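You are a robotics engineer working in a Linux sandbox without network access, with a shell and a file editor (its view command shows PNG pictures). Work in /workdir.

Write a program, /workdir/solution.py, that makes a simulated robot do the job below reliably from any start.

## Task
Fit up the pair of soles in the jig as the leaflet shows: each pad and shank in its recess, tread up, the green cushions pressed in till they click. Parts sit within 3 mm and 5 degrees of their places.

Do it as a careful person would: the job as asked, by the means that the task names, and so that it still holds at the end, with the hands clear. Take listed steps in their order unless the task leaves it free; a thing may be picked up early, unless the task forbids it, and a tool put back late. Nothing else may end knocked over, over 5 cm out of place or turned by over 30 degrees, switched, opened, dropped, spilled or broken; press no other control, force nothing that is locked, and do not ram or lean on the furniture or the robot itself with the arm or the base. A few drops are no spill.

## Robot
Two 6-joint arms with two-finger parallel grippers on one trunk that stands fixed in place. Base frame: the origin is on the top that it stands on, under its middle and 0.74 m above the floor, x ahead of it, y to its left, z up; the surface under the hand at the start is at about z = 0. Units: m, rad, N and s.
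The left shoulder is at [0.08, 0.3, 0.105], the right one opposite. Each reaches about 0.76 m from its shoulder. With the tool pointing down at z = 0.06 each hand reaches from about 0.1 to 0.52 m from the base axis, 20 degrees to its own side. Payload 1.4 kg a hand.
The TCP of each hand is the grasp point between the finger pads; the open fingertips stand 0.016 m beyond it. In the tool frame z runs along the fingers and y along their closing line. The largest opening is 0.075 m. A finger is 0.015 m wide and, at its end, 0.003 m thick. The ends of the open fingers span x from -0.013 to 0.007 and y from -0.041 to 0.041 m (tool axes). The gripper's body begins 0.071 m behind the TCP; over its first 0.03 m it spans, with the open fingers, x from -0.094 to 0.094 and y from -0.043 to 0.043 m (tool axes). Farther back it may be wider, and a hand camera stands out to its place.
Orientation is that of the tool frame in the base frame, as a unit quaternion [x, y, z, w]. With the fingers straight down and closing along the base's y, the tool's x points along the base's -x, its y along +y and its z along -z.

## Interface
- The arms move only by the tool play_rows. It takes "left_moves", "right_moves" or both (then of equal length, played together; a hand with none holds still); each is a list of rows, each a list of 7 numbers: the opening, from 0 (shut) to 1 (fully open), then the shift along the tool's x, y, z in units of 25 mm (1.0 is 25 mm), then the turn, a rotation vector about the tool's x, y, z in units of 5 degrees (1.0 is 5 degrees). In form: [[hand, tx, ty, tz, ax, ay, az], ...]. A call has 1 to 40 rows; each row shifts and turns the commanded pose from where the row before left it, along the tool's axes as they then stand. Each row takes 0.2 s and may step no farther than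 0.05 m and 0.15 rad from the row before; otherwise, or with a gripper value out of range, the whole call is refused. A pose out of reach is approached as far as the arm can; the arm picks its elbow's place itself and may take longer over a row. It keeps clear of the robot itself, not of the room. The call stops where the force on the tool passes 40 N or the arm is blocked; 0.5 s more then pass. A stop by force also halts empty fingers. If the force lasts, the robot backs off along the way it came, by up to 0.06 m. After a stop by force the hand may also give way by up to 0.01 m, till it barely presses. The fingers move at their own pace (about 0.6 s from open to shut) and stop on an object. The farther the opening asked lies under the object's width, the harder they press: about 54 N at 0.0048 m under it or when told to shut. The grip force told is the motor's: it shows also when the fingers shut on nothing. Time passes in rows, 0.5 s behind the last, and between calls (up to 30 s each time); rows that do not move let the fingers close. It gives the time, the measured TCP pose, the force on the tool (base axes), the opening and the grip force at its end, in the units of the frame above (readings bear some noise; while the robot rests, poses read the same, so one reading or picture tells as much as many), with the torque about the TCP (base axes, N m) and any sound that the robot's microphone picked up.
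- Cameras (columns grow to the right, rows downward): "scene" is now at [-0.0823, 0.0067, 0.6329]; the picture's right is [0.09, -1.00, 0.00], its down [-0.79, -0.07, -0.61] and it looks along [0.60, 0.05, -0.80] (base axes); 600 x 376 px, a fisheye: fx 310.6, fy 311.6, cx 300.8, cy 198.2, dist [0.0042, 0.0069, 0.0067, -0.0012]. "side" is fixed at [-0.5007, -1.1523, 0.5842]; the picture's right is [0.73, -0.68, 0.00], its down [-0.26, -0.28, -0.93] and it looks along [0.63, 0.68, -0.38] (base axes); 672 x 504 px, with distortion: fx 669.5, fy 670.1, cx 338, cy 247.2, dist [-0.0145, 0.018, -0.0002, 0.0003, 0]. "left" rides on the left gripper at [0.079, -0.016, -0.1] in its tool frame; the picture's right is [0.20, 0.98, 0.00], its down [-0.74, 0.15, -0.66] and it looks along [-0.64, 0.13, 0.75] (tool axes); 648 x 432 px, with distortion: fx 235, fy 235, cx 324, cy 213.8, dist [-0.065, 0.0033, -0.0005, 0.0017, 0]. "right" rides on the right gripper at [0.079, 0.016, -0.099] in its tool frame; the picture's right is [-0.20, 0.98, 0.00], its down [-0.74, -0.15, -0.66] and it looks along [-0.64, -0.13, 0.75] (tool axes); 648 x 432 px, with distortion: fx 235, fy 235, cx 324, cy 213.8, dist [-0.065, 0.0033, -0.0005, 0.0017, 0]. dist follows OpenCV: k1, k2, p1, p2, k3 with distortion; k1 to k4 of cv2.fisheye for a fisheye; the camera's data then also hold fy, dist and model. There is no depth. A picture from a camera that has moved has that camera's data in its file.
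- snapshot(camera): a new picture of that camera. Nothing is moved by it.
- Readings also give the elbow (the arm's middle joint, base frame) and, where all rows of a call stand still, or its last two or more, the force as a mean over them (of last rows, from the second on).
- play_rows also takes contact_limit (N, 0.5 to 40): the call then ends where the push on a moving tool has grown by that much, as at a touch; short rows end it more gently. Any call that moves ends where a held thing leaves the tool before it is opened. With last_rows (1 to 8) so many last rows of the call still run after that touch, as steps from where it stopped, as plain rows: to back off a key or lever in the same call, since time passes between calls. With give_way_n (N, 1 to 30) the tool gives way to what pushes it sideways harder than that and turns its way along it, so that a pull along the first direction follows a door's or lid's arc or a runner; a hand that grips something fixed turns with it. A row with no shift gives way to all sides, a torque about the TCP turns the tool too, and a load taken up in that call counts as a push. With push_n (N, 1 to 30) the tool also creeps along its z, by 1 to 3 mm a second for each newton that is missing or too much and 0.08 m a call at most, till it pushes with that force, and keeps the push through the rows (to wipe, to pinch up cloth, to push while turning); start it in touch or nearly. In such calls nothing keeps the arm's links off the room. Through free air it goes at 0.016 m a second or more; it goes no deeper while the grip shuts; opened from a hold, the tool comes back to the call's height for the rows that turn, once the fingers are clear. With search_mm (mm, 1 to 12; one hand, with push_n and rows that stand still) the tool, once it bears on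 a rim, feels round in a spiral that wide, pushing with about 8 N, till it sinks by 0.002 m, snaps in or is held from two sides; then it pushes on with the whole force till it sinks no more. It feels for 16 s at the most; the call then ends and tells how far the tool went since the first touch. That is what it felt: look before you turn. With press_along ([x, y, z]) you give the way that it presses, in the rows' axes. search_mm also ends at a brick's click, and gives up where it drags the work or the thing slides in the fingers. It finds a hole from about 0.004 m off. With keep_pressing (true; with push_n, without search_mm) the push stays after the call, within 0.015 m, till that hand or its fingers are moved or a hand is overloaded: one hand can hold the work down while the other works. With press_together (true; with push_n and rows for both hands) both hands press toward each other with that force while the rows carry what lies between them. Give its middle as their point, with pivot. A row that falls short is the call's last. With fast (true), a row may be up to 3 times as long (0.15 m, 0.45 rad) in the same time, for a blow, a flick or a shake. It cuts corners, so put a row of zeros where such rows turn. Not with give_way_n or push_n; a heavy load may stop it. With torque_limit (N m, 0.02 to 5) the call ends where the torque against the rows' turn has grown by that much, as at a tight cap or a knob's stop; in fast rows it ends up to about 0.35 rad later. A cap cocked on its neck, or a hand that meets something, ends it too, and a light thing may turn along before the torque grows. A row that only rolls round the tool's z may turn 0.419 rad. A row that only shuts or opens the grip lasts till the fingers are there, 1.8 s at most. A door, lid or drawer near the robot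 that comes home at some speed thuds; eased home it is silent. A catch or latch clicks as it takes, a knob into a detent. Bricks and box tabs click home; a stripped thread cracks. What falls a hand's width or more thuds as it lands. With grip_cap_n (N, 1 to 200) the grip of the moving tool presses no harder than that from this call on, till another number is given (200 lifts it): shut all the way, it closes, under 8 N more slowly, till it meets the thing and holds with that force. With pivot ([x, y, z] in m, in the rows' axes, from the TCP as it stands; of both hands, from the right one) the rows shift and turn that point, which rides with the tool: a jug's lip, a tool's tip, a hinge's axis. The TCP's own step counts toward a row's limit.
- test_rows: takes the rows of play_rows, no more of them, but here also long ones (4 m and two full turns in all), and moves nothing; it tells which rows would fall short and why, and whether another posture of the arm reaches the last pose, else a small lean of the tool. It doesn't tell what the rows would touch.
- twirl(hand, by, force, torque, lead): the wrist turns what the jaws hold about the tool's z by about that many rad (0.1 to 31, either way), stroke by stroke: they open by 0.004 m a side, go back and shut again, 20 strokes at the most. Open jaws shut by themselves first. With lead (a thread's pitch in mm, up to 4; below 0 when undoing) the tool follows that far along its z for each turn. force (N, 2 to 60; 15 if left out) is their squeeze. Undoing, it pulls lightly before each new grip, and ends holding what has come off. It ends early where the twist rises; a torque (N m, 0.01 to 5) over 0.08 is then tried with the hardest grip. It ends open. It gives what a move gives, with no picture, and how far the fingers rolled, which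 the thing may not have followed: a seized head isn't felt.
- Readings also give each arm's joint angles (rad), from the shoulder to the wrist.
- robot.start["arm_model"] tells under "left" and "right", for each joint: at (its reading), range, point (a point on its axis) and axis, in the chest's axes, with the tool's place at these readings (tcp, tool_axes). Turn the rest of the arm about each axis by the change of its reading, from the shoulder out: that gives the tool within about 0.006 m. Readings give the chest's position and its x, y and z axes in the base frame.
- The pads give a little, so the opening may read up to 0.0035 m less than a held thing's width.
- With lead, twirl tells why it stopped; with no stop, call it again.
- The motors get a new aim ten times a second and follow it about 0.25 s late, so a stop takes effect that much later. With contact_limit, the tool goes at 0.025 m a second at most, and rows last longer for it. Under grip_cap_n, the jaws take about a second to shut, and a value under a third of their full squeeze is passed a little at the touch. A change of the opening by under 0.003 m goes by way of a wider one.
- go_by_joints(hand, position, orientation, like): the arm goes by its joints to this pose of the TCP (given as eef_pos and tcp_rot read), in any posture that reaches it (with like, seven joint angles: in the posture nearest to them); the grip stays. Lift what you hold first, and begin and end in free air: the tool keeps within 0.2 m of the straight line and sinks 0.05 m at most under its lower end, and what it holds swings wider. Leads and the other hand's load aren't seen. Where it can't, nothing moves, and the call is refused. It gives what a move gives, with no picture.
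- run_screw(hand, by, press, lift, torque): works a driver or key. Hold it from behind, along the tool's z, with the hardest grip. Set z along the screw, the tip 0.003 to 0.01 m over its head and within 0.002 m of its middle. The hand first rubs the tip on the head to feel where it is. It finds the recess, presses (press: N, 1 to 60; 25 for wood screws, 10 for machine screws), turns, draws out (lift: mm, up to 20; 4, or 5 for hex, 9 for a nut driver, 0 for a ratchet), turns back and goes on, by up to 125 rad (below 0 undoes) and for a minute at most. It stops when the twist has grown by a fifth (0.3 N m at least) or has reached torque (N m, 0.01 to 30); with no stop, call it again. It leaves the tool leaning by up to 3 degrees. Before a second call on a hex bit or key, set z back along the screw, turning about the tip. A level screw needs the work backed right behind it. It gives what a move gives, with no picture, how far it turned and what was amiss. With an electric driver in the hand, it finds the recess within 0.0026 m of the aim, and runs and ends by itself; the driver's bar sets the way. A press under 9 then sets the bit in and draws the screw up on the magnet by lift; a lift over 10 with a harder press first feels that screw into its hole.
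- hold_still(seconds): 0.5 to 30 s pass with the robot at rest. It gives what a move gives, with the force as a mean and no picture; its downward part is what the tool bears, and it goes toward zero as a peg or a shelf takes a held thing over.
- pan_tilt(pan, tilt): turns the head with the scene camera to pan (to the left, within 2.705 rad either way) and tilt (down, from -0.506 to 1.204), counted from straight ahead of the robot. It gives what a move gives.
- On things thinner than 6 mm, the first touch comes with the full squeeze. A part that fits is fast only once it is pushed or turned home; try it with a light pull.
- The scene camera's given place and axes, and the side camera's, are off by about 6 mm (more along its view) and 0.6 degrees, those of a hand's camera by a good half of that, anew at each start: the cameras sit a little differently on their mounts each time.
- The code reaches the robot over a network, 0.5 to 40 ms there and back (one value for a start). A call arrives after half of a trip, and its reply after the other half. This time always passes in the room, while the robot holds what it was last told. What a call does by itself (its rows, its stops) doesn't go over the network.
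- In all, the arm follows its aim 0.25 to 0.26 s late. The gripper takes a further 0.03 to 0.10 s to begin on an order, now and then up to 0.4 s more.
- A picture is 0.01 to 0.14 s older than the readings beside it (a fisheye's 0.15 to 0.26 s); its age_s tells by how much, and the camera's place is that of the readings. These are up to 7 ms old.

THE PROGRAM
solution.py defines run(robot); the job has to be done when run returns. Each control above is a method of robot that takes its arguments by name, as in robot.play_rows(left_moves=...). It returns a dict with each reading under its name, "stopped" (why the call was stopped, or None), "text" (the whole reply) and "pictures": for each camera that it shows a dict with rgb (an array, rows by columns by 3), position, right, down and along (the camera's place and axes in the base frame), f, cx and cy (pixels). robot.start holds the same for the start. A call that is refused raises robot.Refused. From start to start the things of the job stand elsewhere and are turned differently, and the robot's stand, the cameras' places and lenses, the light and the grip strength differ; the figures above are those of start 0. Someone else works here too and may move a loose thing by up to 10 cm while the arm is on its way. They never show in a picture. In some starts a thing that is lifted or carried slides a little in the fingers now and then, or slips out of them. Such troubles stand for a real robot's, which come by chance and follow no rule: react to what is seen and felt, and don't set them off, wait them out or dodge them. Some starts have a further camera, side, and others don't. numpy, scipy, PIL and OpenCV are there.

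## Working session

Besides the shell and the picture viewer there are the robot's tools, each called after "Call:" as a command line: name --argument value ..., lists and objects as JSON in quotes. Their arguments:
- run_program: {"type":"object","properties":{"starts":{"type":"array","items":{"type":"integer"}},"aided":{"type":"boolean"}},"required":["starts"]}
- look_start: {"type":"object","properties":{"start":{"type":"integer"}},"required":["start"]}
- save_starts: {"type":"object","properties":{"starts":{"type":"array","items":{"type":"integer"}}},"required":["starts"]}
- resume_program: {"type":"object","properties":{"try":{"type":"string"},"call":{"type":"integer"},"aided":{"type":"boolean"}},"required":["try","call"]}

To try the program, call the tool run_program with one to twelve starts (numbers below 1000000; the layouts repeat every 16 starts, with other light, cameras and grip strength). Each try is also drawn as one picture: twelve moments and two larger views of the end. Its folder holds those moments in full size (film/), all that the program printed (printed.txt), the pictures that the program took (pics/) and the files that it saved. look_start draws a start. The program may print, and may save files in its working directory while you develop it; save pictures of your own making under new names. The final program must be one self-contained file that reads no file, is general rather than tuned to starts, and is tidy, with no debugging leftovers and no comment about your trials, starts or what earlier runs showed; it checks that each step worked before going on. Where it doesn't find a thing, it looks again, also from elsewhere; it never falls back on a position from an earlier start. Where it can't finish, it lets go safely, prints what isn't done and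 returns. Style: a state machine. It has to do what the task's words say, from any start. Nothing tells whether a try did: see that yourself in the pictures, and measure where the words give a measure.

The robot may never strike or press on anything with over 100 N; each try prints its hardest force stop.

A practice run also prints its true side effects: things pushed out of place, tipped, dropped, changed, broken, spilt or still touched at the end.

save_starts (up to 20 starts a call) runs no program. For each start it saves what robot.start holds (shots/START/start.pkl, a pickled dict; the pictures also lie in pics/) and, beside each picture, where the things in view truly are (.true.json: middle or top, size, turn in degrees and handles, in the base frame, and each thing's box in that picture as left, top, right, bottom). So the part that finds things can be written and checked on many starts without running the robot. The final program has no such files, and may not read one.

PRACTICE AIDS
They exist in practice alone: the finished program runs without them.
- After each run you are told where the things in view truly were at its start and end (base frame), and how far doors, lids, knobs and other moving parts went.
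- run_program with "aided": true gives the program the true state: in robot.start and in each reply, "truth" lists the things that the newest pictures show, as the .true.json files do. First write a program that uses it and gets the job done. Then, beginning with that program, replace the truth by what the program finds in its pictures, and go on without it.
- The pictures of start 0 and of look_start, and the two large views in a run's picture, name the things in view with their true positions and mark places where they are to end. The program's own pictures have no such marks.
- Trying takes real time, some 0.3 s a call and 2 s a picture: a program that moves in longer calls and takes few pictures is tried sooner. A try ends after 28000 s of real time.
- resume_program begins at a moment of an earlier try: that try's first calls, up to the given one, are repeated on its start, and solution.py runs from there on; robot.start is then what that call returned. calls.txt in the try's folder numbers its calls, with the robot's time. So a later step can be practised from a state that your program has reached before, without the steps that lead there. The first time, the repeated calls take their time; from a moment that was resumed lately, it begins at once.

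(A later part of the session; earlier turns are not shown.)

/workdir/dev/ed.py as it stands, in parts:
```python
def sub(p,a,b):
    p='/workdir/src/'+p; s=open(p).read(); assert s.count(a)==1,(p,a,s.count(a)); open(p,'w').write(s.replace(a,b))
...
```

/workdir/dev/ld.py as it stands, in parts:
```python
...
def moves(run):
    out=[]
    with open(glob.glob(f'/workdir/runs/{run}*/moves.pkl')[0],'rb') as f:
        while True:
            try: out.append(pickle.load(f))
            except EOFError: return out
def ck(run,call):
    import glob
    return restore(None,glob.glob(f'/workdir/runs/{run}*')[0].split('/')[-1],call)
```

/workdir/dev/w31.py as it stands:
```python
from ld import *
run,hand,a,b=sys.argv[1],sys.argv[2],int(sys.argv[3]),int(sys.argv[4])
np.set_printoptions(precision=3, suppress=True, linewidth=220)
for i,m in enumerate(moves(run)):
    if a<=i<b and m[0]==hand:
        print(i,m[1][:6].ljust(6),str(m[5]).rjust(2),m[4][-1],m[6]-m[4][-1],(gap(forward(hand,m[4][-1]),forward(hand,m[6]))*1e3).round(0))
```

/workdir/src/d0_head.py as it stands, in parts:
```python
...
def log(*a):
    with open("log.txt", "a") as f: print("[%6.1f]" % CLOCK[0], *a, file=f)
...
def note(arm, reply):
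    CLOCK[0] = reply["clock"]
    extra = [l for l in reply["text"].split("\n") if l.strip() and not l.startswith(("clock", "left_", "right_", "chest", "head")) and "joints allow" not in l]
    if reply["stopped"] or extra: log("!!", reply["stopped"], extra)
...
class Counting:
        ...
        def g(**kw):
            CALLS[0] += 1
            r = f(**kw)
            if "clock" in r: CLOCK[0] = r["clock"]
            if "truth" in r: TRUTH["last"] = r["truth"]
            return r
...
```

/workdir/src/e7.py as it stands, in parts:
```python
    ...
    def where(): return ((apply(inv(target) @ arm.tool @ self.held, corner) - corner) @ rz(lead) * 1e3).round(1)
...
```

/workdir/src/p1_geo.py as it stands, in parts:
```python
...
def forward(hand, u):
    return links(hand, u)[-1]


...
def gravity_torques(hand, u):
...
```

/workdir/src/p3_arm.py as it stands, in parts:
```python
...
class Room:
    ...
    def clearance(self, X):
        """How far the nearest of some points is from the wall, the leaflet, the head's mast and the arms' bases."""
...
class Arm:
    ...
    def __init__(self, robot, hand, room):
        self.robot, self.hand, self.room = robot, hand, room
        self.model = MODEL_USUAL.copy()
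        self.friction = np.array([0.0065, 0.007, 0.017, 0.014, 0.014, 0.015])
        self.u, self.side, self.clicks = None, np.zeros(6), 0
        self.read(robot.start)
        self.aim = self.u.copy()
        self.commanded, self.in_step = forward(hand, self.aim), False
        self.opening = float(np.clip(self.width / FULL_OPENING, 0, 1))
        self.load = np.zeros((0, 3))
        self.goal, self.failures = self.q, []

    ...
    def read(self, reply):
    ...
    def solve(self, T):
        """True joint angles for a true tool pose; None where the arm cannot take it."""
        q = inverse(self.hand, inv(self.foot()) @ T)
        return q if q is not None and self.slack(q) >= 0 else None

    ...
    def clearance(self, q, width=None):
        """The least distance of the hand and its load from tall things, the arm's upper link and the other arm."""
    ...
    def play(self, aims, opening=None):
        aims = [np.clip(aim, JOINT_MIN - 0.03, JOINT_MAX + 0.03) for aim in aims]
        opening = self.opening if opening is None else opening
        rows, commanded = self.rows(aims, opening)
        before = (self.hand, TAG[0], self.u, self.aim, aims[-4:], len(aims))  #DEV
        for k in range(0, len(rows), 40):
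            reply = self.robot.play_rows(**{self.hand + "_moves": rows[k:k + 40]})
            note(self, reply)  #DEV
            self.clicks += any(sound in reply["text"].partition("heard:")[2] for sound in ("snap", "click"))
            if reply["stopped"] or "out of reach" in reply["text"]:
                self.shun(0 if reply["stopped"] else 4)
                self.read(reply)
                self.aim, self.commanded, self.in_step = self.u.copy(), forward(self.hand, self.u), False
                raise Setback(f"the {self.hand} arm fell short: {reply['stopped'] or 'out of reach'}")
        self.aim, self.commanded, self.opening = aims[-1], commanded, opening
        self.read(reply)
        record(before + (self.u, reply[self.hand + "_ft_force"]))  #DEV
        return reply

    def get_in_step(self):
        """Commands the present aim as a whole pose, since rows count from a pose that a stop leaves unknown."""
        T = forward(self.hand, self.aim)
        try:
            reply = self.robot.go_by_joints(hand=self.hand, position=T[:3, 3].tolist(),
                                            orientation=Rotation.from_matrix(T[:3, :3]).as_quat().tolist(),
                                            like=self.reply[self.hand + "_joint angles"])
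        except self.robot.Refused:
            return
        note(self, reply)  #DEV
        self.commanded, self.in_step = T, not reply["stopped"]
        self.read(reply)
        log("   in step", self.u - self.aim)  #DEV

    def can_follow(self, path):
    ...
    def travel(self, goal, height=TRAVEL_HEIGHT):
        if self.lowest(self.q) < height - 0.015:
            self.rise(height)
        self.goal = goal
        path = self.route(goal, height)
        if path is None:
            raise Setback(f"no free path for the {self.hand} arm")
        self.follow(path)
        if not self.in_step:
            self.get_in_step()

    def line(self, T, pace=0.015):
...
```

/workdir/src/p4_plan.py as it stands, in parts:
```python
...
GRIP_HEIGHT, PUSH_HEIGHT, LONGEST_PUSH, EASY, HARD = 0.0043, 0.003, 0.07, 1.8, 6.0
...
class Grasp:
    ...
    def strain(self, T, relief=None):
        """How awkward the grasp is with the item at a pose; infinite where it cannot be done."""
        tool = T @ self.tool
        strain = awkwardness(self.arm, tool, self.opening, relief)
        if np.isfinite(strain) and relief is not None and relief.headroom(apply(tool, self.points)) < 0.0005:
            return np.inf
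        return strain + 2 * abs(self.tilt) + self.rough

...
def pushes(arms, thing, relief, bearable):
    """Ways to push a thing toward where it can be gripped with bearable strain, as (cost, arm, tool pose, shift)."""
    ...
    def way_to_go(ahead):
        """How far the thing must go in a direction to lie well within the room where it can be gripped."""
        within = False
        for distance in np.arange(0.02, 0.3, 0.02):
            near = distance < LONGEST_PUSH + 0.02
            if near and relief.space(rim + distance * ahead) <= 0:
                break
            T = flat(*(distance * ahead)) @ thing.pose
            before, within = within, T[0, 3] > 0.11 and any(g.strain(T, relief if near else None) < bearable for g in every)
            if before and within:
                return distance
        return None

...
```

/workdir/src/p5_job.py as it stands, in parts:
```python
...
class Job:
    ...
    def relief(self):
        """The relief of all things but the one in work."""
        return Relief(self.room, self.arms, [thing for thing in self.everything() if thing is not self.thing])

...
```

```bash
cd /workdir/dev; cat > w32.py <<'E'
from ld import *
# residual of the lag against the friction model, for longer moves
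run,hand=sys.argv[1],sys.argv[2]
a,b=(int(sys.argv[3]),int(sys.argv[4])) if len(sys.argv)>3 else (0,9999)
np.set_printoptions(precision=0, suppress=True, linewidth=220)
fr=np.array([0.0065, 0.007, 0.017, 0.014, 0.014, 0.015])
def drag(q,d):
    load=np.abs(gravity_torques(hand,q)); return d*(fr+[0,0.0019*load[1],0,0,0,0])-load*[0,0.0003,0.0008,0.005,0,0]
for i,m in enumerate(moves(run)):
    if a<=i<b and m[0]==hand and m[5]>=7:
        aims=m[4]; d=np.sign(aims[-1]-aims[0]); ok=np.abs(aims[-1]-aims[0])>0.004
        r=m[6]-aims[-1]+drag(m[6],d)
        print(i,m[1][:6].ljust(6),str(m[5]).rjust(2),(forward(hand,m[6])[:3,3]*1e3).round(),np.where(ok,r*1e3,np.nan))
E
python w32.py 031_start104 left 40 345
```

```text
49 pick   39 [ 132. -151.   81.] [ 2.  3. -4. nan nan -5.]
56 place   9 [345. -29.  90.] [-1.  6. -3.  5. nan  8.]
60 place  42 [346. -30.  44.] [ 2. -2.  7. -8. -2. -5.]
63 find   16 [421. 290. 190.] [-5.  0. -6.  2.  3. -5.]
64 pick   15 [348. 274.  77.] [-0.  3. nan  7. -1. -4.]
71 place   8 [341.  93.  89.] [ 1.  8. -8.  8. nan -1.]
75 place  42 [341.  92.  43.] [-1. -5.  5. -2. nan -3.]
78 find   14 [339. 365.  85.] [ 1. nan nan -1. nan  1.]
79 pick   12 [304. 362.  76.] [-1. -0. -1. -1. nan  0.]
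86 set_do 20 [295. 310.  79.] [-1. -1. -0. nan nan -4.]
92 find   16 [331. 306.  84.] [ 1. -3. -1. -2. nan  2.]
93 pick   16 [296. 307.  74.] [ 1.  2. -1. -2. nan  1.]
100 place  16 [362.  93.  81.] [ 1.  1. -0.  1. nan -0.]
102 place  10 [365.  93.  65.] [nan nan -6.  1. nan nan]
103 place   7 [365.  95.  55.] [ nan  -3.   0.   6. -12.   5.]
104 place  12 [368.  97.  54.] [ -5.  -2.  -4.  26. -38.  -5.]
105 place  26 [363.  93.  52.] [ 1. nan -4. 10.  3. -6.]
109 find   22 [119. 559. 167.] [-3. -1.  1. -2. nan  5.]
188 find   18 [584. 371.  97.] [ 1.  3. -6.  4. -3. -2.]
189 pick   16 [540. 331.  74.] [ 1.  6. -8.  1.  3. -2.]
196 place  14 [305.  89.  81.] [-2.  1.  1.  0.  1. -7.]
198 place  10 [308.  92.  62.] [nan  0.  2. -2. nan nan]
199 place   7 [307.  91.  53.] [nan  0. -7. -6. nan  1.]
200 place  12 [309.  97.  54.] [ -4.  -7. -11. -49. -28. -13.]
201 place  26 [309.  90.  50.] [  4.  -1. -10. -12.   5.  -2.]
204 press   9 [307.  95.  90.] [-3.  2. -3. -0.  5. -5.]
208 press   9 [307.  93.  86.] [nan  1.  1. -6. nan nan]
209 find    8 [170. 187.  75.] [ 1.  2.  4. -7. nan nan]
210 fetch  28 [163. 251.  77.] [nan  3. -8. -4. -2. nan]
213 fetch  16 [137. 183.  23.] [  6.   1. -18.  nan   8.   3.]
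216 find   20 [136. 114.  87.] [ 11.   9. -18.  -3.  nan   7.]
217 fetch  13 [ 97. 179.  80.] [16.  5. -8.  0.  7. 15.]
221 fetch  15 [154. 223.  21.] [ 4. 11. nan nan -2.  2.]
224 find   19 [211. 226.  85.] [ 0. 12. nan -4. nan  2.]
225 fetch  17 [147. 221.  79.] [11.  3. -8. -6.  3.  8.]
228 fetch  15 [190. 278.  21.] [  1.   4. -16.  nan  -7.  -3.]
231 find   20 [244. 305.  84.] [ -5.  12. -17.  -5.  nan  -4.]
232 fetch  17 [171. 276.  78.] [ 10.  15. -18.  -5.   1.   2.]
237 fetch  13 [208. 322.  20.] [ -4.   8. -26.   2.  -7.  -8.]
240 find   18 [261. 359.  86.] [ -2.  10. -22.   1.  nan  -9.]
241 fetch  11 [150. 362.  79.] [ -9.   3. -11.  nan -10. -15.]
244 find   10 [230. 349.  78.] [ nan   8. -21.  nan  nan  -6.]
245 fetch  15 [157. 359.  77.] [-15.   2.  -6.  nan -14. -17.]
248 fetch  13 [206. 325.  18.] [ -5.   7. -19.   3.  -7. -12.]
251 find   18 [276. 302.  86.] [  1.   9. -22.   0.  nan  -5.]
262 set_do 20 [302. 306.  82.] [ 10.  12. -17.  -5.  -4.  -2.]
268 find   18 [342. 303.  86.] [  3.  11. -27.   4.  -3.  -4.]
269 pick   16 [305. 294.  78.] [ -1.  17. -24.   5.  -4. -12.]
289 place  24 [483.  85.  84.] [  8.  31. -63.  26.   4.   2.]
291 place  10 [483.  86.  72.] [ nan  29. -60.  30.  nan  nan]
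295 place   7 [479.  83.  59.] [ nan  27. -57.  29.  -0.  nan]
296 place  12 [479.  82.  57.] [ 12.  19. -54.  42.  33.   5.]
297 place  26 [478.  86.  52.] [  1.  10. -42.  20. -14.  nan]
300 find   16 [543. 403.  89.] [  3.  21. -49.  22.  -1.  -5.]
301 pick   24 [553. 410.  80.] [  nan   56. -127.   58.   -1.   -8.]
315 find   12 [582. 466. 102.] [ -0.  12. -33.  16.   4. -12.]
316 pick   10 [549. 399.  75.] [  3.  nan -43.  21. -10.  -2.]
334 set_do 21 [318. 202.  79.] [  3.  20. -21.  -0.   3.  -0.]
340 find   12 [346. 197.  91.] [ nan  15. -28.   5.   2.  -2.]
```

```bash
cd /workdir/runs/031_start104; ls; grep -n "fetch" log.txt | head -12; sed -n 1,6p calls.txt | cut -c1-200; grep -rn "joints allow" /workdir/runs/00[2-9]*/printed.txt /workdir/runs/00[2-9]*/log.txt 2>/dev/null | cut -c1-330 | head -5
```

```text
calls.txt
ck
film
film.png
kept.pkl
log.txt
moves.pkl
pics
printed.txt
solution.py
386:[ 608.5] CK 422 fetch right toe pad
390:[ 622.8]    pic 84 fetch
401:[ 636.5] CK 437 fetch right toe pad
403:[ 654.6]    pic 86 fetch
414:[ 668.6] CK 451 fetch right toe pad
416:[ 681.4]    pic 88 fetch
427:[ 694.9] CK 464 fetch right toe pad
430:[ 705.6]    pic 90 fetch
443:[ 720.3] CK 480 fetch right toe pad
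452:[ 731.6]    pic 92 fetch
459:[ 736.1] CK 497 fetch right toe pad
461:[ 745.5]    pic 94 fetch
1 0.3 s test_rows
2 3.8 s play_rows
3 4.6 s go_by_joints
4 4.6 s test_rows
5 8.2 s play_rows
6 8.9 s go_by_joints
/workdir/runs/002_start0/printed.txt:22:left joints allow a turn about the tool's z of: [2.094, -2.094]
/workdir/runs/002_start0/printed.txt:26:['stopped', 'text', 'clock', 'left_eef_pos', 'left_tcp_rot', 'left_ft_force', 'left_torque', 'left_gripper_width', 'left_finger_force', 'left_joint angles', 'left_elbow', 'left hand out of reach, approached as far as the arm can', 'right_eef_pos', 'right_tcp_rot', 'right_ft_force', 'right_
```

```bash
cd /workdir/dev; python w31.py 031_start104 left 201 224; python w32.py 031_start106 right 90 200
```

```text
201 place  26 [-0.735  0.155  1.957  0.786  0.201 -0.739] [ 0.011 -0.018  0.011  0.003  0.019  0.013] [ -3.   8.  -2. -15. -16.   2.]
202 place   1 [-0.735  0.155  1.957  0.786  0.201 -0.739] [ 0.012 -0.019  0.01   0.003  0.023  0.014] [ -4.   8.  -2. -17. -19.   1.]
203 place   5 [-0.741  0.073  1.869  0.923  0.242 -0.751] [ 0.01   0.021  0.016 -0.012 -0.014  0.011] [ 5.  3. 10. -9. 27.  7.]
204 press   9 [-0.679  0.222  1.701  1.064 -0.024  0.004] [-0.01  -0.015  0.018 -0.013  0.019 -0.02 ] [  1.  -1.  -0. -17. -11. -10.]
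205 press   1 [-0.679  0.18   1.736  1.064 -0.024  0.004] [-0.006  0.025 -0.016 -0.011  0.01  -0.011] [-6. -1.  5. -9. -2. -5.]
206 press   5 [-0.675  0.256  1.819  0.917  0.009  0.007] [-0.005 -0.016 -0.02   0.018 -0.013 -0.005] [ -4.  -4.  -9.  14. -18.   0.]
207 press   4 [-0.695  0.273  1.839  0.935 -0.024 -0.027] [ 0.008 -0.025 -0.033 -0.006  0.015  0.018] [-15.   5. -14. -15. -64.  11.]
208 press   9 [-0.694  0.186  1.712  1.046 -0.025 -0.026] [ 0.006  0.023  0.022 -0.019  0.011  0.012] [  4.   5.  12. -12.  26.   6.]
209 find    8 [-0.824  0.271  1.974  1.472  0.025  0.021] [ 0.008 -0.014 -0.009 -0.018 -0.013 -0.008] [ -6.  -1.  -3.  16. -42. -16.]
210 fetch  28 [-0.289 -0.15   2.257  1.488  0.164 -1.298] [-0.001  0.017 -0.022 -0.016 -0.016  0.006] [-0. -9. -4. 24. 10.  4.]
211 fetch   3 [-0.309 -0.087  2.327  1.374  0.164 -1.264] [ 0.011 -0.004 -0.023  0.016 -0.013 -0.008] [ -1.  -2.  -6.  14.  14. -20.]
212 fetch   6 [-0.276 -0.043  2.443  1.212  0.17  -1.252] [-0.007  0.    -0.023  0.014 -0.017 -0.008] [ 2. -4. -6. 13. 10. -3.]
213 fetch  16 [-0.675  0.028  2.341  1.262 -0.03  -1.628] [ 0.013 -0.012  0.002 -0.01   0.022  0.018] [ -5.  -2.  -1.  22. -15.   7.]
214 fetch   5 [-0.648 -0.039  2.204  1.419 -0.022 -1.59 ] [ 0.004  0.023  0.003 -0.015  0.01  -0.001] [ -2.  -4.   4. -11.  -8.  -5.]
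215 find    4 [-0.638 -0.078  2.07   1.487 -0.026 -1.577] [ 0.004  0.023  0.002 -0.014  0.013 -0.001] [ -3.  -4.   4. -11. -11.  -5.]
216 find   20 [-1.211  0.159  1.888  1.346  0.017  0.027] [ 0.017 -0.008  0.003  0.013 -0.006 -0.008] [  4.   2.  -1.  11.   8. -25.]
217 fetch  13 [-1.361 -0.082  2.189  1.482 -0.211  1.166] [ 0.022  0.02  -0.022 -0.011  0.021 -0.   ] [  2.   9.  -4. -20.   4. -17.]
218 fetch   3 [-1.361 -0.02   2.253  1.358 -0.211  1.132] [ 0.021 -0.006 -0.024  0.023  0.019  0.027] [  4.   3.  -8. -14.   4.  10.]
219 fetch   6 [-1.38   0.023  2.372  1.194 -0.218  1.115] [ 0.026 -0.008 -0.019  0.021  0.023  0.025] [  5.   4.  -7. -15.   6.   4.]
220 fetch   1 [-1.38  -0.009  2.372  1.194 -0.218  1.115] [ 0.024  0.022 -0.018  0.014  0.022  0.021] [ 5.  4. -3.  7. 16. -4.]
221 fetch  15 [-0.988 -0.001  2.406  1.257 -0.026  1.49 ] [-0.003 -0.002 -0.023 -0.013 -0.016 -0.013] [ -4.   8.  -5. -36. -18.  -9.]
222 fetch   5 [-0.978 -0.058  2.243  1.414 -0.026  1.497] [ 0.001  0.02   0.005 -0.021 -0.008 -0.003] [-1.  4.  4.  5. -8. -4.]
223 find    4 [-0.971 -0.11   2.089  1.487 -0.019  1.509] [ 0.008  0.021  0.012 -0.021 -0.009 -0.001] [ -0.   3.   6.  12. -11.  -8.]
93 find   13 [ 402. -432.   85.] [ 3. -4.  6.  5. nan  4.]
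94 pick   14 [ 398. -421.   78.] [ 1. nan  2. -5. nan  2.]
102 set_do 14 [ 301. -307.   85.] [-5.  0. -4.  2. nan -1.]
108 find   10 [ 331. -291.   88.] [-1. -2.  2. -4. nan -3.]
109 pick   22 [ 290. -305.   72.] [-6.  4. -3. -3. nan -9.]
116 place  16 [ 366. -134.   83.] [ 2.  3. -4.  6. nan  3.]
118 place  10 [ 367. -136.   62.] [ nan  nan  10. -11.  nan  nan]
119 place   7 [ 366. -135.   53.] [nan -5.  0.  7.  4. -5.]
120 place  12 [ 372. -139.   53.] [ 6. -7.  3. 26. 34.  5.]
121 place  26 [ 368. -135.   53.] [ 2. nan -3.  8. -2.  4.]
124 find   19 [ 109. -449.   90.] [ 1.  2. -2. nan nan -2.]
125 pick   17 [ 101. -426.   83.] [-4.  4.  0. -3. nan -1.]
127 find   17 [ 111. -453.   89.] [-3.  5. -4.  2. nan -0.]
128 pick   20 [  93. -422.   81.] [  6.  16. -16.  -1.  -8.  21.]
131 recove 14 [ 104. -562.  170.] [ -5.  12. -16.   4.  -9.   3.]
155 find    7 [ 111. -454.   90.] [ -4.  12. -12.   7.  nan   9.]
156 pick   15 [ 114. -433.   90.] [-15.  13. -16.  nan  -1.  -6.]
159 recove 15 [ 106. -562.  170.] [ -2.  18. -22.  10.  -3.   8.]
160 find    7 [ 112. -453.   91.] [ -4.  12. -13.  14.  nan   9.]
161 pick   19 [ 103. -429.   85.] [ -9.  19. -15.   1.  nan   1.]
164 recove 16 [ 107. -561.  170.] [ -2.  15. -19.   9.  nan   7.]
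165 find    7 [ 112. -454.   89.] [ -7.  17. -16.   7.  nan   7.]
166 pick   16 [ 101. -429.   85.] [ -8.  22. -19.   3.  nan  -2.]
169 recove 12 [ 107. -562.  170.] [ -0.  17. -21.   9.  nan   8.]
170 find    7 [ 112. -453.   90.] [ -6.  13. -11.   9.  nan   9.]
171 pick   13 [ 111. -430.   89.] [-12.  10. -11.   8.  -1.  -3.]
179 set_do 15 [ 278. -244.   86.] [-13.  nan -11.   9.   1. -11.]
185 find    8 [ 317. -243.   88.] [-17.  10. -15.   9.   1.  -8.]
186 pick    8 [ 282. -251.   81.] [-20.   7. -12.   8.  nan -13.]
196 place   7 [ 316. -140.   87.] [-22.   2. -10.  14.  nan -12.]
198 place  10 [ 316. -138.   65.] [nan  4. -8.  9. nan nan]
```

```bash
cd /workdir/dev; python w31.py 031_start106 left 272 300; python - <<'E'
import pickle,glob
s=pickle.load(open(sorted(glob.glob('/workdir/shots/*/start.pkl'))[0],'rb'))
for j in s['arm_model']['left']['joints'] if isinstance(s['arm_model']['left'],dict) and 'joints' in s['arm_model']['left'] else [s['arm_model']['left']]: print(j)
E
```

```text
272 pick    1 [-0.041  0.126  2.132  0.612  0.03  -0.125] [-0.003 -0.005 -0.003  0.004  0.005 -0.006] [-1. -0. -2. -4. -5. -3.]
273 pick    1 [-0.041  0.126  2.132  0.612  0.03  -0.125] [-0.003 -0.005 -0.003  0.005  0.005 -0.004] [-1. -0. -2. -4. -4. -1.]
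274 pick    5 [-0.059  0.037  2.046  0.752  0.022 -0.153] [ 0.003  0.019  0.02  -0.013  0.013  0.008] [  6.   4.   9. -18.  23.   6.]
275 place   4 [-0.063  0.007  1.955  0.87   0.022 -0.16 ] [ 0.006  0.017  0.022 -0.014  0.009  0.012] [  6.   5.   9. -15.  23.   7.]
276 place  17 [-0.707  0.936  0.652  1.346 -0.24   0.639] [ 0.009 -0.022  0.021 -0.014  0.011 -0.009] [  2.   4.  -6. -20.  -5. -14.]
277 place   3 [-0.707  0.86   0.756  1.263 -0.208  0.603] [ 0.008  0.038 -0.024  0.024 -0.009  0.01 ] [ 7.  1. 10. 26. 24. -5.]
278 place  10 [-0.8    0.835  0.843  1.189  0.068  0.588] [ 0.006  0.028 -0.021  0.024 -0.012  0.007] [ 4. -2.  8. 26. 20.  3.]
279 place   7 [-0.781  0.896  0.891  1.186  0.031  0.587] [-0.006 -0.031 -0.018 -0.014  0.014  0.015] [-11.   8. -18. -47. -45.  19.]
280 place  12 [-0.753  0.9    0.85   1.196 -0.148  0.614] [ 0.    -0.023 -0.003 -0.007  0.052 -0.003] [ -1.   9. -12. -61.   3.   1.]
281 place  26 [-0.691  0.856  0.84   1.176 -0.204  0.637] [-0.005  0.024  0.008  0.01  -0.021 -0.005] [ 5. -8. 13. 43. 21. -9.]
282 recove  4 [-0.694  0.931  0.678  1.324 -0.24   0.647] [ 0.007  0.112 -0.271  0.159  0.011  0.004] [ -5.   7. -13. -11.   6.  -3.]
283 recove  1 [-0.688  1.077  0.47   1.488 -0.241  0.654] [-0.003 -0.06   0.043 -0.023  0.014 -0.005] [ -4.  -1. -17. -34. -22.   7.]
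284 recove  4 [-0.694  0.884  0.492  1.476 -0.225  0.654] [ 0.003  0.048 -0.045  0.032 -0.004 -0.005] [  5.   0.  10.  22.  24. -15.]
285 recove 30 [ 1.357 -0.022  1.656  1.347  0.001  0.   ] [ 0.02   0.007 -0.043  0.053 -0.006  0.031] [  2.   5. -10.   4.  16.  11.]
286 find   18 [ 0.326  0.627  1.237  0.825 -0.116 -1.437] [ 0.01  -0.021  0.016  0.021  0.011  0.016] [ -6.   7.  -6. -18. -13.   5.]
287 pick   10 [ 0.103  0.865  0.795  1.387  0.31  -1.012] [ 0.007 -0.017  0.009 -0.009 -0.015 -0.014] [ -3.  -0.  -5.  19.   4. -26.]
288 pick    4 [ 0.103  0.794  0.935  1.265  0.31  -1.012] [ 0.006  0.032 -0.015  0.017 -0.013 -0.006] [  4.   2.  10. -23.  28.  -2.]
289 pick    5 [ 0.132  0.872  1.037  1.141  0.276 -1.001] [-0.009 -0.02  -0.012  0.014  0.012 -0.006] [ -2.  -2. -12.  10. -20.  -3.]
290 pick    1 [ 0.132  0.814  1.031  1.146  0.308 -1.038] [-0.009  0.037 -0.006  0.006 -0.015  0.01 ] [ 12.  -1.  12. -20.  31.  29.]
291 pick    1 [ 0.135  0.83   0.996  1.174  0.301 -1.001] [-0.008  0.023  0.006 -0.012 -0.004 -0.017] [ 8. -3. 10. -9. 12. -5.]
292 pick    1 [ 0.131  0.832  1.029  1.169  0.274 -0.998] [-0.004  0.018 -0.025 -0.005  0.016 -0.013] [ -3.  -6.   3.   2. -20. -12.]
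293 pick    1 [ 0.13   0.836  1.007  1.169  0.285 -1.005] [-0.003  0.018 -0.008  0.003  0.003 -0.006] [  2.  -1.   5. -11.   3.   0.]
294 pick    1 [ 0.13   0.836  1.028  1.146  0.285 -1.037] [-0.003  0.016 -0.025  0.025  0.003  0.012] [  1.   1.   0. -14.   5.  19.]
295 pick    1 [ 0.13   0.836  1.032  1.142  0.285 -1.   ] [-0.003  0.014 -0.004  0.005  0.004 -0.009] [  3.   0.   4. -13.   4.  -2.]
296 pick    1 [ 0.13   0.836  0.996  1.174  0.285 -1.033] [-0.002  0.016  0.015 -0.017  0.002  0.014] [  4.   1.  10. -12.   5.  20.]
297 pick    1 [ 0.13   0.837  1.     1.162  0.285 -1.025] [-0.002  0.015  0.006  0.001  0.002  0.002] [  5.   2.   8. -18.   9.  10.]
298 pick    1 [ 0.13   0.837  1.     1.162  0.285 -1.025] [-0.003  0.015  0.005  0.003  0.004  0.002] [  5.   2.   7. -20.   8.  11.]
299 pick    5 [ 0.106  0.805  0.888  1.289  0.306 -1.048] [ 0.004  0.03   0.026 -0.016 -0.011  0.004] [  8.   3.  19. -29.  29.  12.]
{'at': [0.00995, 0.42935, 0.0, 1.36904, 1.34827, 1.55788, 0.01466], 'range': [[-2.58309, 3.01942], [-1.53589, 2.05949], [0.0, 0.0], [0.03491, 3.05433], [-1.53589, 1.53589], [0.03491, 3.10669], [-2.05949, 2.05949]], 'point': [[0.06, 0.3, -0.0409], [0.08, 0.2998, 0.0], [0.08, 0.2998, 0.0], [0.1899, 0.2987, 0.2401], [0.4421, 0.2962, 0.2433], [0.4812, 0.2958, 0.1691], [0.4415, 0.2958, 0.134]], 'axis': [[0.0, 0.0, -1.0], [0.0099, 1.0, 0.0], [0.0, 0.0, 0.0], [0.0099, 1.0, 0.0], [0.0099, 1.0, 0.0], [0.9999, -0.0099, -0.005], [0.0052, 0.0129, 0.9999]], 'slides': [False, False, False, False, False, False, False], 'tcp': [0.3969, 0.2938, 0.0032], 'tool_axes': [[-1.0, -0.0048, 0.0052], [-0.0049, 0.9999, -0.0129], [-0.0052, -0.0129, -0.9999]]}
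```

```bash
cd /workdir; cp -r src src_bak7; cd dev; cat ed.py; python - <<'E'
from ed import *
sub(A,'''        self.commanded, self.in_step = forward(hand, self.aim), False
''','''        self.commanded = forward(hand, self.aim)
''')
sub(A,'''                self.aim, self.commanded, self.in_step = self.u.copy(), forward(self.hand, self.u), False
''','''                self.aim, self.commanded = self.u.copy(), forward(self.hand, self.u)
                self.get_in_step()
''')
sub(A,'''        """Commands the present aim as a whole pose, since rows count from a pose that a stop leaves unknown."""''',
'''        """Commands the present aim as a whole pose: rows count from a pose that shifts where the arm is held back."""''')
sub(A,'''        except self.robot.Refused:
            return
        note(self, reply)  #DEV
        self.commanded, self.in_step = T, not reply["stopped"]
        self.read(reply)
        log("   in step", self.u - self.aim)  #DEV
''','''        except self.robot.Refused as why:  #DEV
            log("   in step refused", why)  #DEV
            return  #DEV
        except self.robot.Refused:
            return
        note(self, reply)  #DEV
        was = self.u  #DEV
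        self.commanded = T
        self.read(reply)
        log("   in step", ((self.u - was) * 1e3).round())  #DEV
''')
sub(A,'''        if not self.in_step:
            self.get_in_step()
''','''        self.get_in_step()
''')
E
grep -n "in_step" ../src/p*.py; cd ../runs/031_start109; cat printed.txt | uniq -c; grep -n "SETBACK" log.txt | head -4
```

```text
def sub(p,a,b):
    p='/workdir/src/'+p; s=open(p).read(); assert s.count(a)==1,(p,a,s.count(a)); open(p,'w').write(s.replace(a,b))
def between(p,a,b,new):
    p='/workdir/src/'+p; s=open(p).read(); assert s.count(a)==1,(p,a,s.count(a)); i=s.index(a); j=s.index(b,i) if b else len(s); open(p,'w').write(s[:i]+new+s[j:])
G,S,A,P,J='p1_geo.py','p2_see.py','p3_arm.py','p4_plan.py','p5_job.py'
../src/p3_arm.py:251:                self.get_in_step()
../src/p3_arm.py:258:    def get_in_step(self):
../src/p3_arm.py:332:        self.get_in_step()
      1 place: the right shank did not go into its recess
      1 pick: the right arm would come too near to the robot
     28 fetch: neither arm can get at the right inner pad
      1 not done: right inner pad not in place
232:[ 369.3] SETBACK place the right shank did not go into its recess
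347:[ 575.2] SETBACK pick the right arm would come too near to the robot
356:[ 592.0] SETBACK fetch neither arm can get at the right inner pad
598:[1055.4] SETBACK fetch neither arm can get at the right inner pad
```

```bash
cd /workdir/runs/031_start109; sed -n 205,250p log.txt | cut -c1-200; sed -n 336,357p log.txt | cut -c1-260
```

```text
[ 309.5]    match right shank 0.95 1.0 [0.2976 0.1015 0.    ] -140.1 [ 0.1 -0.5  0.   0.   0.   0. ]
[ 309.5] CK 196 plan right shank
[ 309.5] plan right shank ('left', np.float64(0.0), True, array([ 0.3567, -0.0079]))
[ 309.5] CK 196 pick right shank
[ 314.6]    pic 45 pick
[ 314.6]    match right shank 0.92 1.0 [0.2982 0.1012 0.    ] -140.5 [-0.4  0.6  0.  -0.  -0.  -7.2]
[ 316.2]    settle [ 0.4  0.   0.7  2.4  2.7 -3.8]
[ 317.0]    rest [ 0.7 -0.   0.5]
[ 317.9]    width 26.2 of 27.0 [-0.5  0.5 -0.5  0.4  2.3  3.4]
[ 319.4]    pic 46 pick
[ 319.4]    held 0.84 0.67 1 [ 0.4 -0.9  0.   0.   0.   9. ] ([0.298, 0.102, 0.034], -140.0, 0, [0.029, 0.039]) 0.02970243618584956
[ 319.4] CK 206 place right shank
[ 325.0]    pic 47 place
[ 325.0]    place 0.96 0.49 [ 0.8  0.5  0.   1.3 -0.   2.7]
[ 338.4]    pic 48 place
[ 338.4]    place 0.96 0.43 [-0.3  0.7 -0.5  0.5 -0.  -7. ]
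[ 338.4] TRIAL right shank 135 [-0.2  0.1  3.7 12.6  2.5  7.7] ([0.358, -0.007, 0.037], -89.0, 6, [0.03, 0.044])
[ 339.6]    pic 49 place
[ 339.6]    place 0.97 0.48 [-0.7 -0.3 -0.5 -0.3 -0.1  1.7]
[ 353.0]    pic 50 place
[ 353.0]    place 0.95 0.41 [ 0.6  0.6 -0.2  1.  -0.1  0.4]
[ 353.0] TRIAL right shank 180 [-0.2 -0.1  2.8 -1.5  1.8 -4.9] ([0.358, -0.007, 0.036], -90.0, 4, [0.03, 0.043])
[ 354.5]    pic 51 place
[ 354.5]    place 0.96 0.48 [-0.1 -0.6  0.4 -0.6  0.   0.7]
[ 367.9]    pic 52 place
[ 367.9]    place 0.96 0.42 [ 0.   0.1 -0.2  0.1  0.1 -3.1]
[ 367.9] TRIAL right shank 135 [-0.7  0.2  2.7  6.3  4.  -0.4] ([0.358, -0.007, 0.036], -90.0, 4, [0.03, 0.043])
[ 369.3] SETBACK place the right shank did not go into its recess
[ 369.3] CK 233 recover right shank
[ 370.5] CK 235 set_aside right shank
[ 370.5] CK 235 set_down right shank
[ 376.1]    down at [0.2992 0.101  0.0015]
[ 378.5] CK 242 find right shank
[ 381.9]    pic 53 find
[ 381.9]    match right shank 0.95 1.0 [0.2987 0.1016 0.    ] -139.8 [-0.  -0.8  0.  -0.   0.   8.7]
[ 381.9] CK 247 plan right shank
[ 381.9] plan right shank ('left', np.float64(-20.0), True, array([ 0.3567, -0.0079]))
[ 381.9] CK 247 pick right shank
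[ 386.5]    pic 54 pick
[ 386.5]    match right shank 0.9 1.0 [0.2991 0.1013 0.    ] -139.7 [-0.1  0.5 -0.   0.   0.   3. ]
[ 388.2]    settle [-0.3  0.7  0.8  6.3  1.6 10.2]
[ 388.9]    rest [0.2 0.3 0.9]
[ 389.8]    width 26.0 of 27.0 [-0.2  0.3 -0.8 -6.6  2.9 -8.6]
[ 391.4]    pic 55 pick
[ 391.4]    held 0.86 0.69 1 [ 0.  -0.5 -0.  -0.  -0.   8.6] ([0.296, 0.106, 0.035], -139.0, 1, [0.03, 0.04]) 0.029952809907121507
[ 391.4] CK 257 place right shank
[ 552.5]    place 0.96 0.32 [ 1.8 -0.  -0.2  0.6 -0.   7.1]
[ 552.5] TRIAL right cushion 135 [ 0.4  0.2  1.6 -0.8 -8.5 -4.3] ([0.31, -0.013, 0.035], 23.0, 0, [0.03, 0.04])
[ 555.1] CK 371 check right cushion
[ 555.1] CK 371 choose right cushion
[ 555.1] CK 371 find inner pad
[ 558.6]    pic 77 find
[ 558.6]    match right inner pad 0.84 1.0 [ 0.1163  0.1938 -0.    ] -104.3 [   -6.2     2.5    -0.     -0.     -0.  -1820.7]
[ 558.6] CK 374 plan right inner pad
[ 558.6] plan right inner pad ('right', np.float64(-42.0), False, array([0.24, 0.1 ]))
[ 558.6] CK 374 pick right inner pad
[ 575.2]    rehearsal: right hand would fall short: row 4, 5, 7, 8, 10, 11, 13 (row 4: the arm would meet the robot's body; short by 0.008 m and 0.017 rad; another posture of the arm reaches the last pose)
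[ 575.2] SETBACK pick the right arm would come too near to the robot
[ 575.2] CK 381 recover right inner pad
[ 576.4] CK 383 choose right inner pad
[ 576.4] CK 383 find right inner pad
[ 592.0]    pic 78 find
[ 592.0]    match right inner pad 0.83 1.0 [ 0.1164  0.1943 -0.    ] -104.7 [-0.6 -0.  -0.  -0.  -0.  -5.9]
[ 592.0] CK 390 plan right inner pad
[ 592.0] plan right inner pad None
[ 592.0] CK 390 fetch right inner pad
[ 592.0] SETBACK fetch neither arm can get at the right inner pad
[ 592.0] CK 390 recover right inner pad
```

```bash
cd /workdir/dev; cat t_bad2.py; cat t_move.py; cat setup.py
```

```text
from setup import *
import ld
ld.log=lambda *a:None; log=ld.log
bad=pickle.load(open('/tmp/bad1.pkl','rb'))+pickle.load(open('/tmp/bad2.pkl','rb'))
bad.append((3,'outer pad',1,flat(0.681,0.458),flat(0.726,0.413,0,np.radians(76))))
for s,kind,m,home,T in bad[int(sys.argv[1])::2]:
    job=setup(s); thing=min(job.loose,key=lambda t:norm(t.xy-home[:2,3])); job.loose=[t for t in job.loose if t.kind!='midsole']; thing.pose=T; job.thing=thing; R=job.relief(); sh=thing.shape
    G=grasps(job.arms,thing); txt=''; t0=time.time()
    for m in range(6):
        if any(np.isfinite(g.strain(thing.pose,R)) for g in G): txt+=' OK'; break
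        try:
            arm,tool,shift=plan_push(job.arms,thing,R); thing.pose=flat(*(0.7*shift))@thing.pose; txt+=' push%s'%shift[:2].round(3)
        except Setback as e: txt+=' FAIL'; break
    print(s,sh.name,T[:2,3].round(3),txt,round(time.time()-t0),flush=True)
from setup import *
import ld
ld.log=lambda *a:None; log=ld.log
rnd=np.random.default_rng(int(sys.argv[1])); n=push=0; bad=[]
for s in map(int,sys.argv[3:]):
    job=setup(s)
    for thing in list(job.loose):
        home=thing.pose; job.thing=thing
        keepl=job.loose
        if thing.kind!='midsole': job.loose=[t for t in job.loose if t.kind!='midsole']
        R=job.relief(); job.loose=keepl; Rall=job.relief()
        G=grasps(job.arms,thing)
        for k in range(int(sys.argv[2])):
            T=flat(*(rz(rnd.uniform(0,6.283))[:2,0]*rnd.uniform(0.05,0.1)))@home@flat(0,0,0,rnd.uniform(-.15,.15))
            thing.pose=T; rim=at_height(thing.footprint(),0)
            if Rall.space(rim)<0.003: continue
            n+=1; txt=''
            for m in range(6):
                if any(np.isfinite(g.strain(thing.pose,R)) for g in G): push+=m>0; break
                try:
                    arm,tool,shift=plan_push(job.arms,thing,R); thing.pose=flat(*(0.7*shift))@thing.pose
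                except Setback as e:
                    r=min(norm(thing.xy-b[:2]) for b in BASE.values())
                    print(s,thing.shape.name,'from',home[:2,3].round(2),'to',T[:2,3].round(3),'yaw',np.degrees(heading(T)).round(),'after',m,'pushes at',thing.xy.round(3),'r %.3f'%r,'space %.3f'%R.space(rim),flush=True)
                    bad.append((s,thing.kind,thing.shape.mirror,home,T)); break
            else: print(s,thing.shape.name,'endless',T[:2,3].round(3),flush=True)
        thing.pose=home
    print('layout',s,'n',n,'pushed',push,'bad',len(bad),flush=True)
pickle.dump(bad,open('/tmp/bad%s.pkl'%sys.argv[1],'wb'))
from ld import *
NAMES={'heel cushion':'cushion'}
def setup(s):
    st=pickle.load(open(f'../shots/{s}/start.pkl','rb')); T=truth(s)
    class R: start=st
    job=Job(R); view=View(st['pictures']['scene']); job.hide_arms(view)
    lf=[t for t in T if t['name']=='leaflet']
    _,J=spot_jig(view,Grid((0.25,-0.4),(0.5,0.3),0.006)); job.room.jig=flat(0.37,J[1,3],0,-np.pi/2)
    job.room.leaflet=flat(*lf[0]['centre'][:2],0,np.radians(lf[0]['yaw']))@flat(0,-0.0965) if lf else job.room.jig@inv(J)@spot_leaflet(view,J)
    for a in job.arms.values(): a.u=np.array([REST_YAW*SIDE[a.hand],0,1.65,1.3,0,0])
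    for t in T:
        n=NAMES.get(t['name'],t['name']); m=-1 if n.startswith('right') else 1; kind=n.replace('left ','').replace('right ','')
        if kind in KINDS: job.loose.append(Thing(kind,flat(*t['centre'][:2],0,np.radians(t['yaw'])),SHAPES[kind,m]))
    return job
```

```bash
cd /workdir/runs; cat > ../dev/w33.py <<'E'
import sys,glob,re,collections
for pre in sys.argv[1:]:
    S=collections.defaultdict(list)
    for f in sorted(glob.glob(f'/workdir/runs/{pre}_*/log.txt')):
        cur=None
        for l in open(f):
            if ' CK ' in l and ' place ' in l: cur=[]; S[l.split(' place ')[1].split(' ',1)[1].strip()].append(cur)
            if 'TRIAL' in l and cur is not None: cur.append(l)
    print(pre,{k:dict(collections.Counter(len(c) for c in v)) for k,v in S.items() if k!='midsole'})
E
python ../dev/w33.py 028 029 030 031; grep -h "TRIAL.*shank" 031_*/log.txt | cut -c1-150
```

```text
028 {'shank': {1: 16}, 'cushion': {1: 16}, 'toe pad': {1: 14}, 'outer pad': {1: 14}, 'inner pad': {2: 2, 1: 12}, 'heel pad': {1: 14}}
029 {'shank': {0: 8, 1: 8}, 'cushion': {0: 9, 1: 5}, 'inner pad': {0: 2, 1: 1}, 'outer pad': {0: 2}, 'heel pad': {0: 3, 1: 1, 2: 1}, 'toe pad': {0: 2, 1: 1}}
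030 {'shank': {1: 20}, 'cushion': {1: 20}, 'inner pad': {1: 20}, 'outer pad': {1: 18}, 'heel pad': {1: 20}, 'toe pad': {1: 20}}
031 {'shank': {1: 24, 3: 2}, 'cushion': {1: 24}, 'heel pad': {1: 23}, 'toe pad': {1: 23}, 'outer pad': {1: 23}, 'inner pad': {1: 23}}
[ 333.5] TRIAL right shank 45 [ -0.1   0.5   0.1   1.3  -6.1 -23. ] ([0.359, -0.208, 0.035], -91.0, 0, [0.03, 0.04])
[ 401.4] TRIAL left shank 135 [-0.3  0.1  1.1  6.8  2.2 -2. ] ([0.358, -0.331, 0.035], -90.0, 0, [0.03, 0.04])
[ 322.1] TRIAL left shank 135 [ 0.4 -0.5  0.6  7.3 -0.4  2.4] ([0.357, -0.331, 0.035], -90.0, 1, [0.03, 0.041])
[ 406.5] TRIAL right shank 45 [ -0.1   0.5   0.3   9.7   1.2 -15.7] ([0.358, -0.209, 0.035], -91.0, 1, [0.03, 0.04])
[ 342.1] TRIAL right shank 45 [ -0.6   0.    1.1   8.8  -5.9 -10.3] ([0.358, -0.209, 0.035], -90.0, 0, [0.03, 0.04])
[ 382.1] TRIAL left shank 135 [-0.1  0.3  2.7 10.7  4.5 -7. ] ([0.358, -0.331, 0.036], -90.0, 4, [0.03, 0.043])
[ 397.1] TRIAL left shank 45 [  0.1   0.2   2.4   8.7  -1.2 -14.6] ([0.359, -0.333, 0.036], -90.0, 3, [0.03, 0.043])
[ 412.0] TRIAL left shank 135 [-0.2  0.3  2.1  4.   5.6 -1.7] ([0.359, -0.332, 0.036], -90.0, 3, [0.03, 0.042])
[ 471.6] TRIAL left shank 135 [-0.1 -0.3  0.5 -0.2  5.3  1.8] ([0.358, -0.331, 0.035], -90.0, 1, [0.03, 0.041])
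[ 368.5] TRIAL right shank 135 [ 0.2  0.2  0.1  4.9  8.  15.2] ([0.358, 0.092, 0.035], -90.0, 0, [0.03, 0.04])
[ 445.3] TRIAL left shank 45 [  0.1   0.4   0.4   7.1  -1.5 -19.8] ([0.359, -0.033, 0.035], -91.0, 1, [0.03, 0.04])
[ 300.7] TRIAL right shank 45 [ -0.4   0.3   0.8   6.8  -2.4 -14.3] ([0.359, -0.208, 0.035], -90.0, 1, [0.03, 0.04])
[ 375.7] TRIAL left shank 135 [ 0.  -0.1  0.2  8.1  7.9  4.2] ([0.358, -0.331, 0.035], -90.0, 1, [0.03, 0.041])
[ 337.2] TRIAL right shank 135 [-0.6 -0.1  0.2  3.   1.   9.3] ([0.357, -0.006, 0.035], -89.0, 0, [0.03, 0.04])
[ 411.7] TRIAL left shank 45 [-0.4  0.2  0.1  5.5 -5.4 -4.1] ([0.357, -0.132, 0.036], -90.0, 1, [0.03, 0.041])
[ 345.1] TRIAL right shank 45 [ -0.1   0.3   0.9   9.4  -3.  -15. ] ([0.359, -0.208, 0.035], -90.0, 1, [0.03, 0.04])
[ 462.0] TRIAL left shank 135 [ 0.  -0.6  0.7  1.5  7.2  6.9] ([0.358, -0.331, 0.035], -90.0, 1, [0.03, 0.041])
[ 338.4] TRIAL right shank 135 [-0.2  0.1  3.7 12.6  2.5  7.7] ([0.358, -0.007, 0.037], -89.0, 6, [0.03, 0.044])
[ 353.0] TRIAL right shank 180 [-0.2 -0.1  2.8 -1.5  1.8 -4.9] ([0.358, -0.007, 0.036], -90.0, 4, [0.03, 0.043])
[ 367.9] TRIAL right shank 135 [-0.7  0.2  2.7  6.3  4.  -0.4] ([0.358, -0.007, 0.036], -90.0, 4, [0.03, 0.043])
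[ 410.9] TRIAL right shank 45 [ -0.3  -0.1   0.   -0.8  -6.9 -20.8] ([0.357, -0.008, 0.035], -91.0, 0, [0.03, 0.04])
[ 454.4] TRIAL left shank 45 [  0.1  -0.2   0.    5.8  -3.1 -16.5] ([0.357, -0.133, 0.036], -91.0, 1, [0.03, 0.041])
[ 325.4] TRIAL right shank 135 [-0.2 -0.2  0.7  3.2  4.1  2. ] ([0.358, -0.008, 0.035], -90.0, 1, [0.03, 0.041])
[ 420.0] TRIAL left shank 45 [ -0.1   0.5  -0.    3.2  -2.6 -10.7] ([0.358, -0.133, 0.035], -91.0, 0, [0.03, 0.04])
[ 310.1] TRIAL right shank 135 [-0.2  0.4  1.2  0.2  2.8 -1.9] ([0.358, 0.093, 0.036], -91.0, 1, [0.031, 0.042])
[ 381.3] TRIAL left shank 45 [  0.4   0.8  -0.2   6.4  -6.2 -11.2] ([0.359, -0.033, 0.035], -90.0, 1, [0.03, 0.041])
[ 378.7] TRIAL right shank 135 [-0.7  0.   0.4  4.   2.2  0.9] ([0.358, -0.007, 0.035], -91.0, 0, [0.03, 0.04])
[ 458.4] TRIAL left shank 45 [ 0.1  0.7  0.2  2.6 -5.3 -7.5] ([0.358, -0.133, 0.035], -91.0, 1, [0.03, 0.04])
[ 323.0] TRIAL left shank 45 [ -0.4  -0.    0.1  -2.   -0.6 -10.9] ([0.357, 0.068, 0.035], -91.0, 0, [0.03, 0.04])
[ 399.3] TRIAL right shank 45 [ -0.6   0.3   0.6   3.   -1.8 -19.2] ([0.358, 0.192, 0.036], -91.0, 0, [0.03, 0.041])
```

```bash
cd /workdir/dev; python - <<'E'
from ed import *
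sub(P,'''            before, within = within, T[0, 3] > 0.11 and any(g.strain(T, relief if near else None) < bearable for g in every)
''','''            in_front = T[0, 3] > (0.11 if bearable == EASY else 0.05)
            before, within = within, in_front and any(g.strain(T, relief if near else None) < bearable for g in every)
''')
E
cat > w34.py <<'E'
from ld import *
import ld
job,state=ck(sys.argv[1],int(sys.argv[2])); thing=job.thing; R=job.relief()
print(thing.shape.name,thing.xy,[ (h,len(a.failures)) for h,a in job.arms.items()])
for b in (EASY,HARD):
    t0=time.time(); o=pushes(job.arms,thing,R,b); print(b,len(o),round(time.time()-t0,1))
    seen=set()
    for c,arm,tool,shift in o:
        k=(arm.hand,tuple(shift.round(2)))
        if k not in seen and len(seen)<8: seen.add(k); print('  ',round(c,2),arm.hand,shift.round(3),arm.solve(tool).round(2),round(arm.clearance(arm.solve(tool),0.0),3))
E
python w34.py 031_start109 390; grep -A3 "push \|plan right inner" ../runs/030_start93/log.txt | grep "push\|plan right inner" | cut -c1-200
```

```text
right inner pad [0.1164 0.1943] [('left', 2), ('right', 2)]
1.8 0 5.0
6.0 41 28.3
   0.72 left [-0.047 -0.047  0.   ] [-1.01 -0.03  2.39  1.21 -0.17  1.23] 0.038
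   1.75 left [-0.043 -0.043  0.   ] [-1.15  0.06  2.35  1.18 -0.04  0.74] 0.032
   2.01 right [-0.047 -0.047  0.   ] [ 1.23  0.57  1.84 -0.03  0.29  1.31] 0.026
   2.28 left [-0.029 -0.049  0.   ] [-1.03 -0.09  2.41  1.22  0.2  -1.34] 0.034
   3.33 right [-0.04 -0.04  0.  ] [1.23 0.96 0.93 1.   0.39 0.65] 0.021
[ 456.3] CK 298 plan right inner pad
[ 456.3] plan right inner pad ('right', np.float64(-42.0), False, array([0.22, 0.14]))
[ 494.4] CK 314 plan right inner pad
[ 494.4] plan right inner pad None
[ 494.4] push left [-0.0467 -0.0467  0.    ] [-1.1329  0.0529  2.3505  1.1868 -0.0295  0.7578] ([0.116, 0.194, 0.006], -105.0, 0, [0.0, 0.011])
[ 533.9] CK 327 plan right inner pad
[ 533.9] plan right inner pad ('left', np.float64(-20.0), True, array([ 0.4277, -0.0387]))
[1006.3] CK 643 plan right inner pad
[1006.3] plan right inner pad ('left', np.float64(0.0), False, array([0.14, 0.12]))
[1028.9] CK 655 plan right inner pad
[1028.9] plan right inner pad ('left', np.float64(0.0), False, array([0.18, 0.1 ]))
[1058.8] CK 668 plan right inner pad
[1058.8] plan right inner pad ('left', np.float64(20.0), False, array([0.18, 0.1 ]))
[1087.5] CK 691 plan right inner pad
[1087.5] plan right inner pad ('right', np.float64(0.0), True, array([ 0.4277, -0.0387]))
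```

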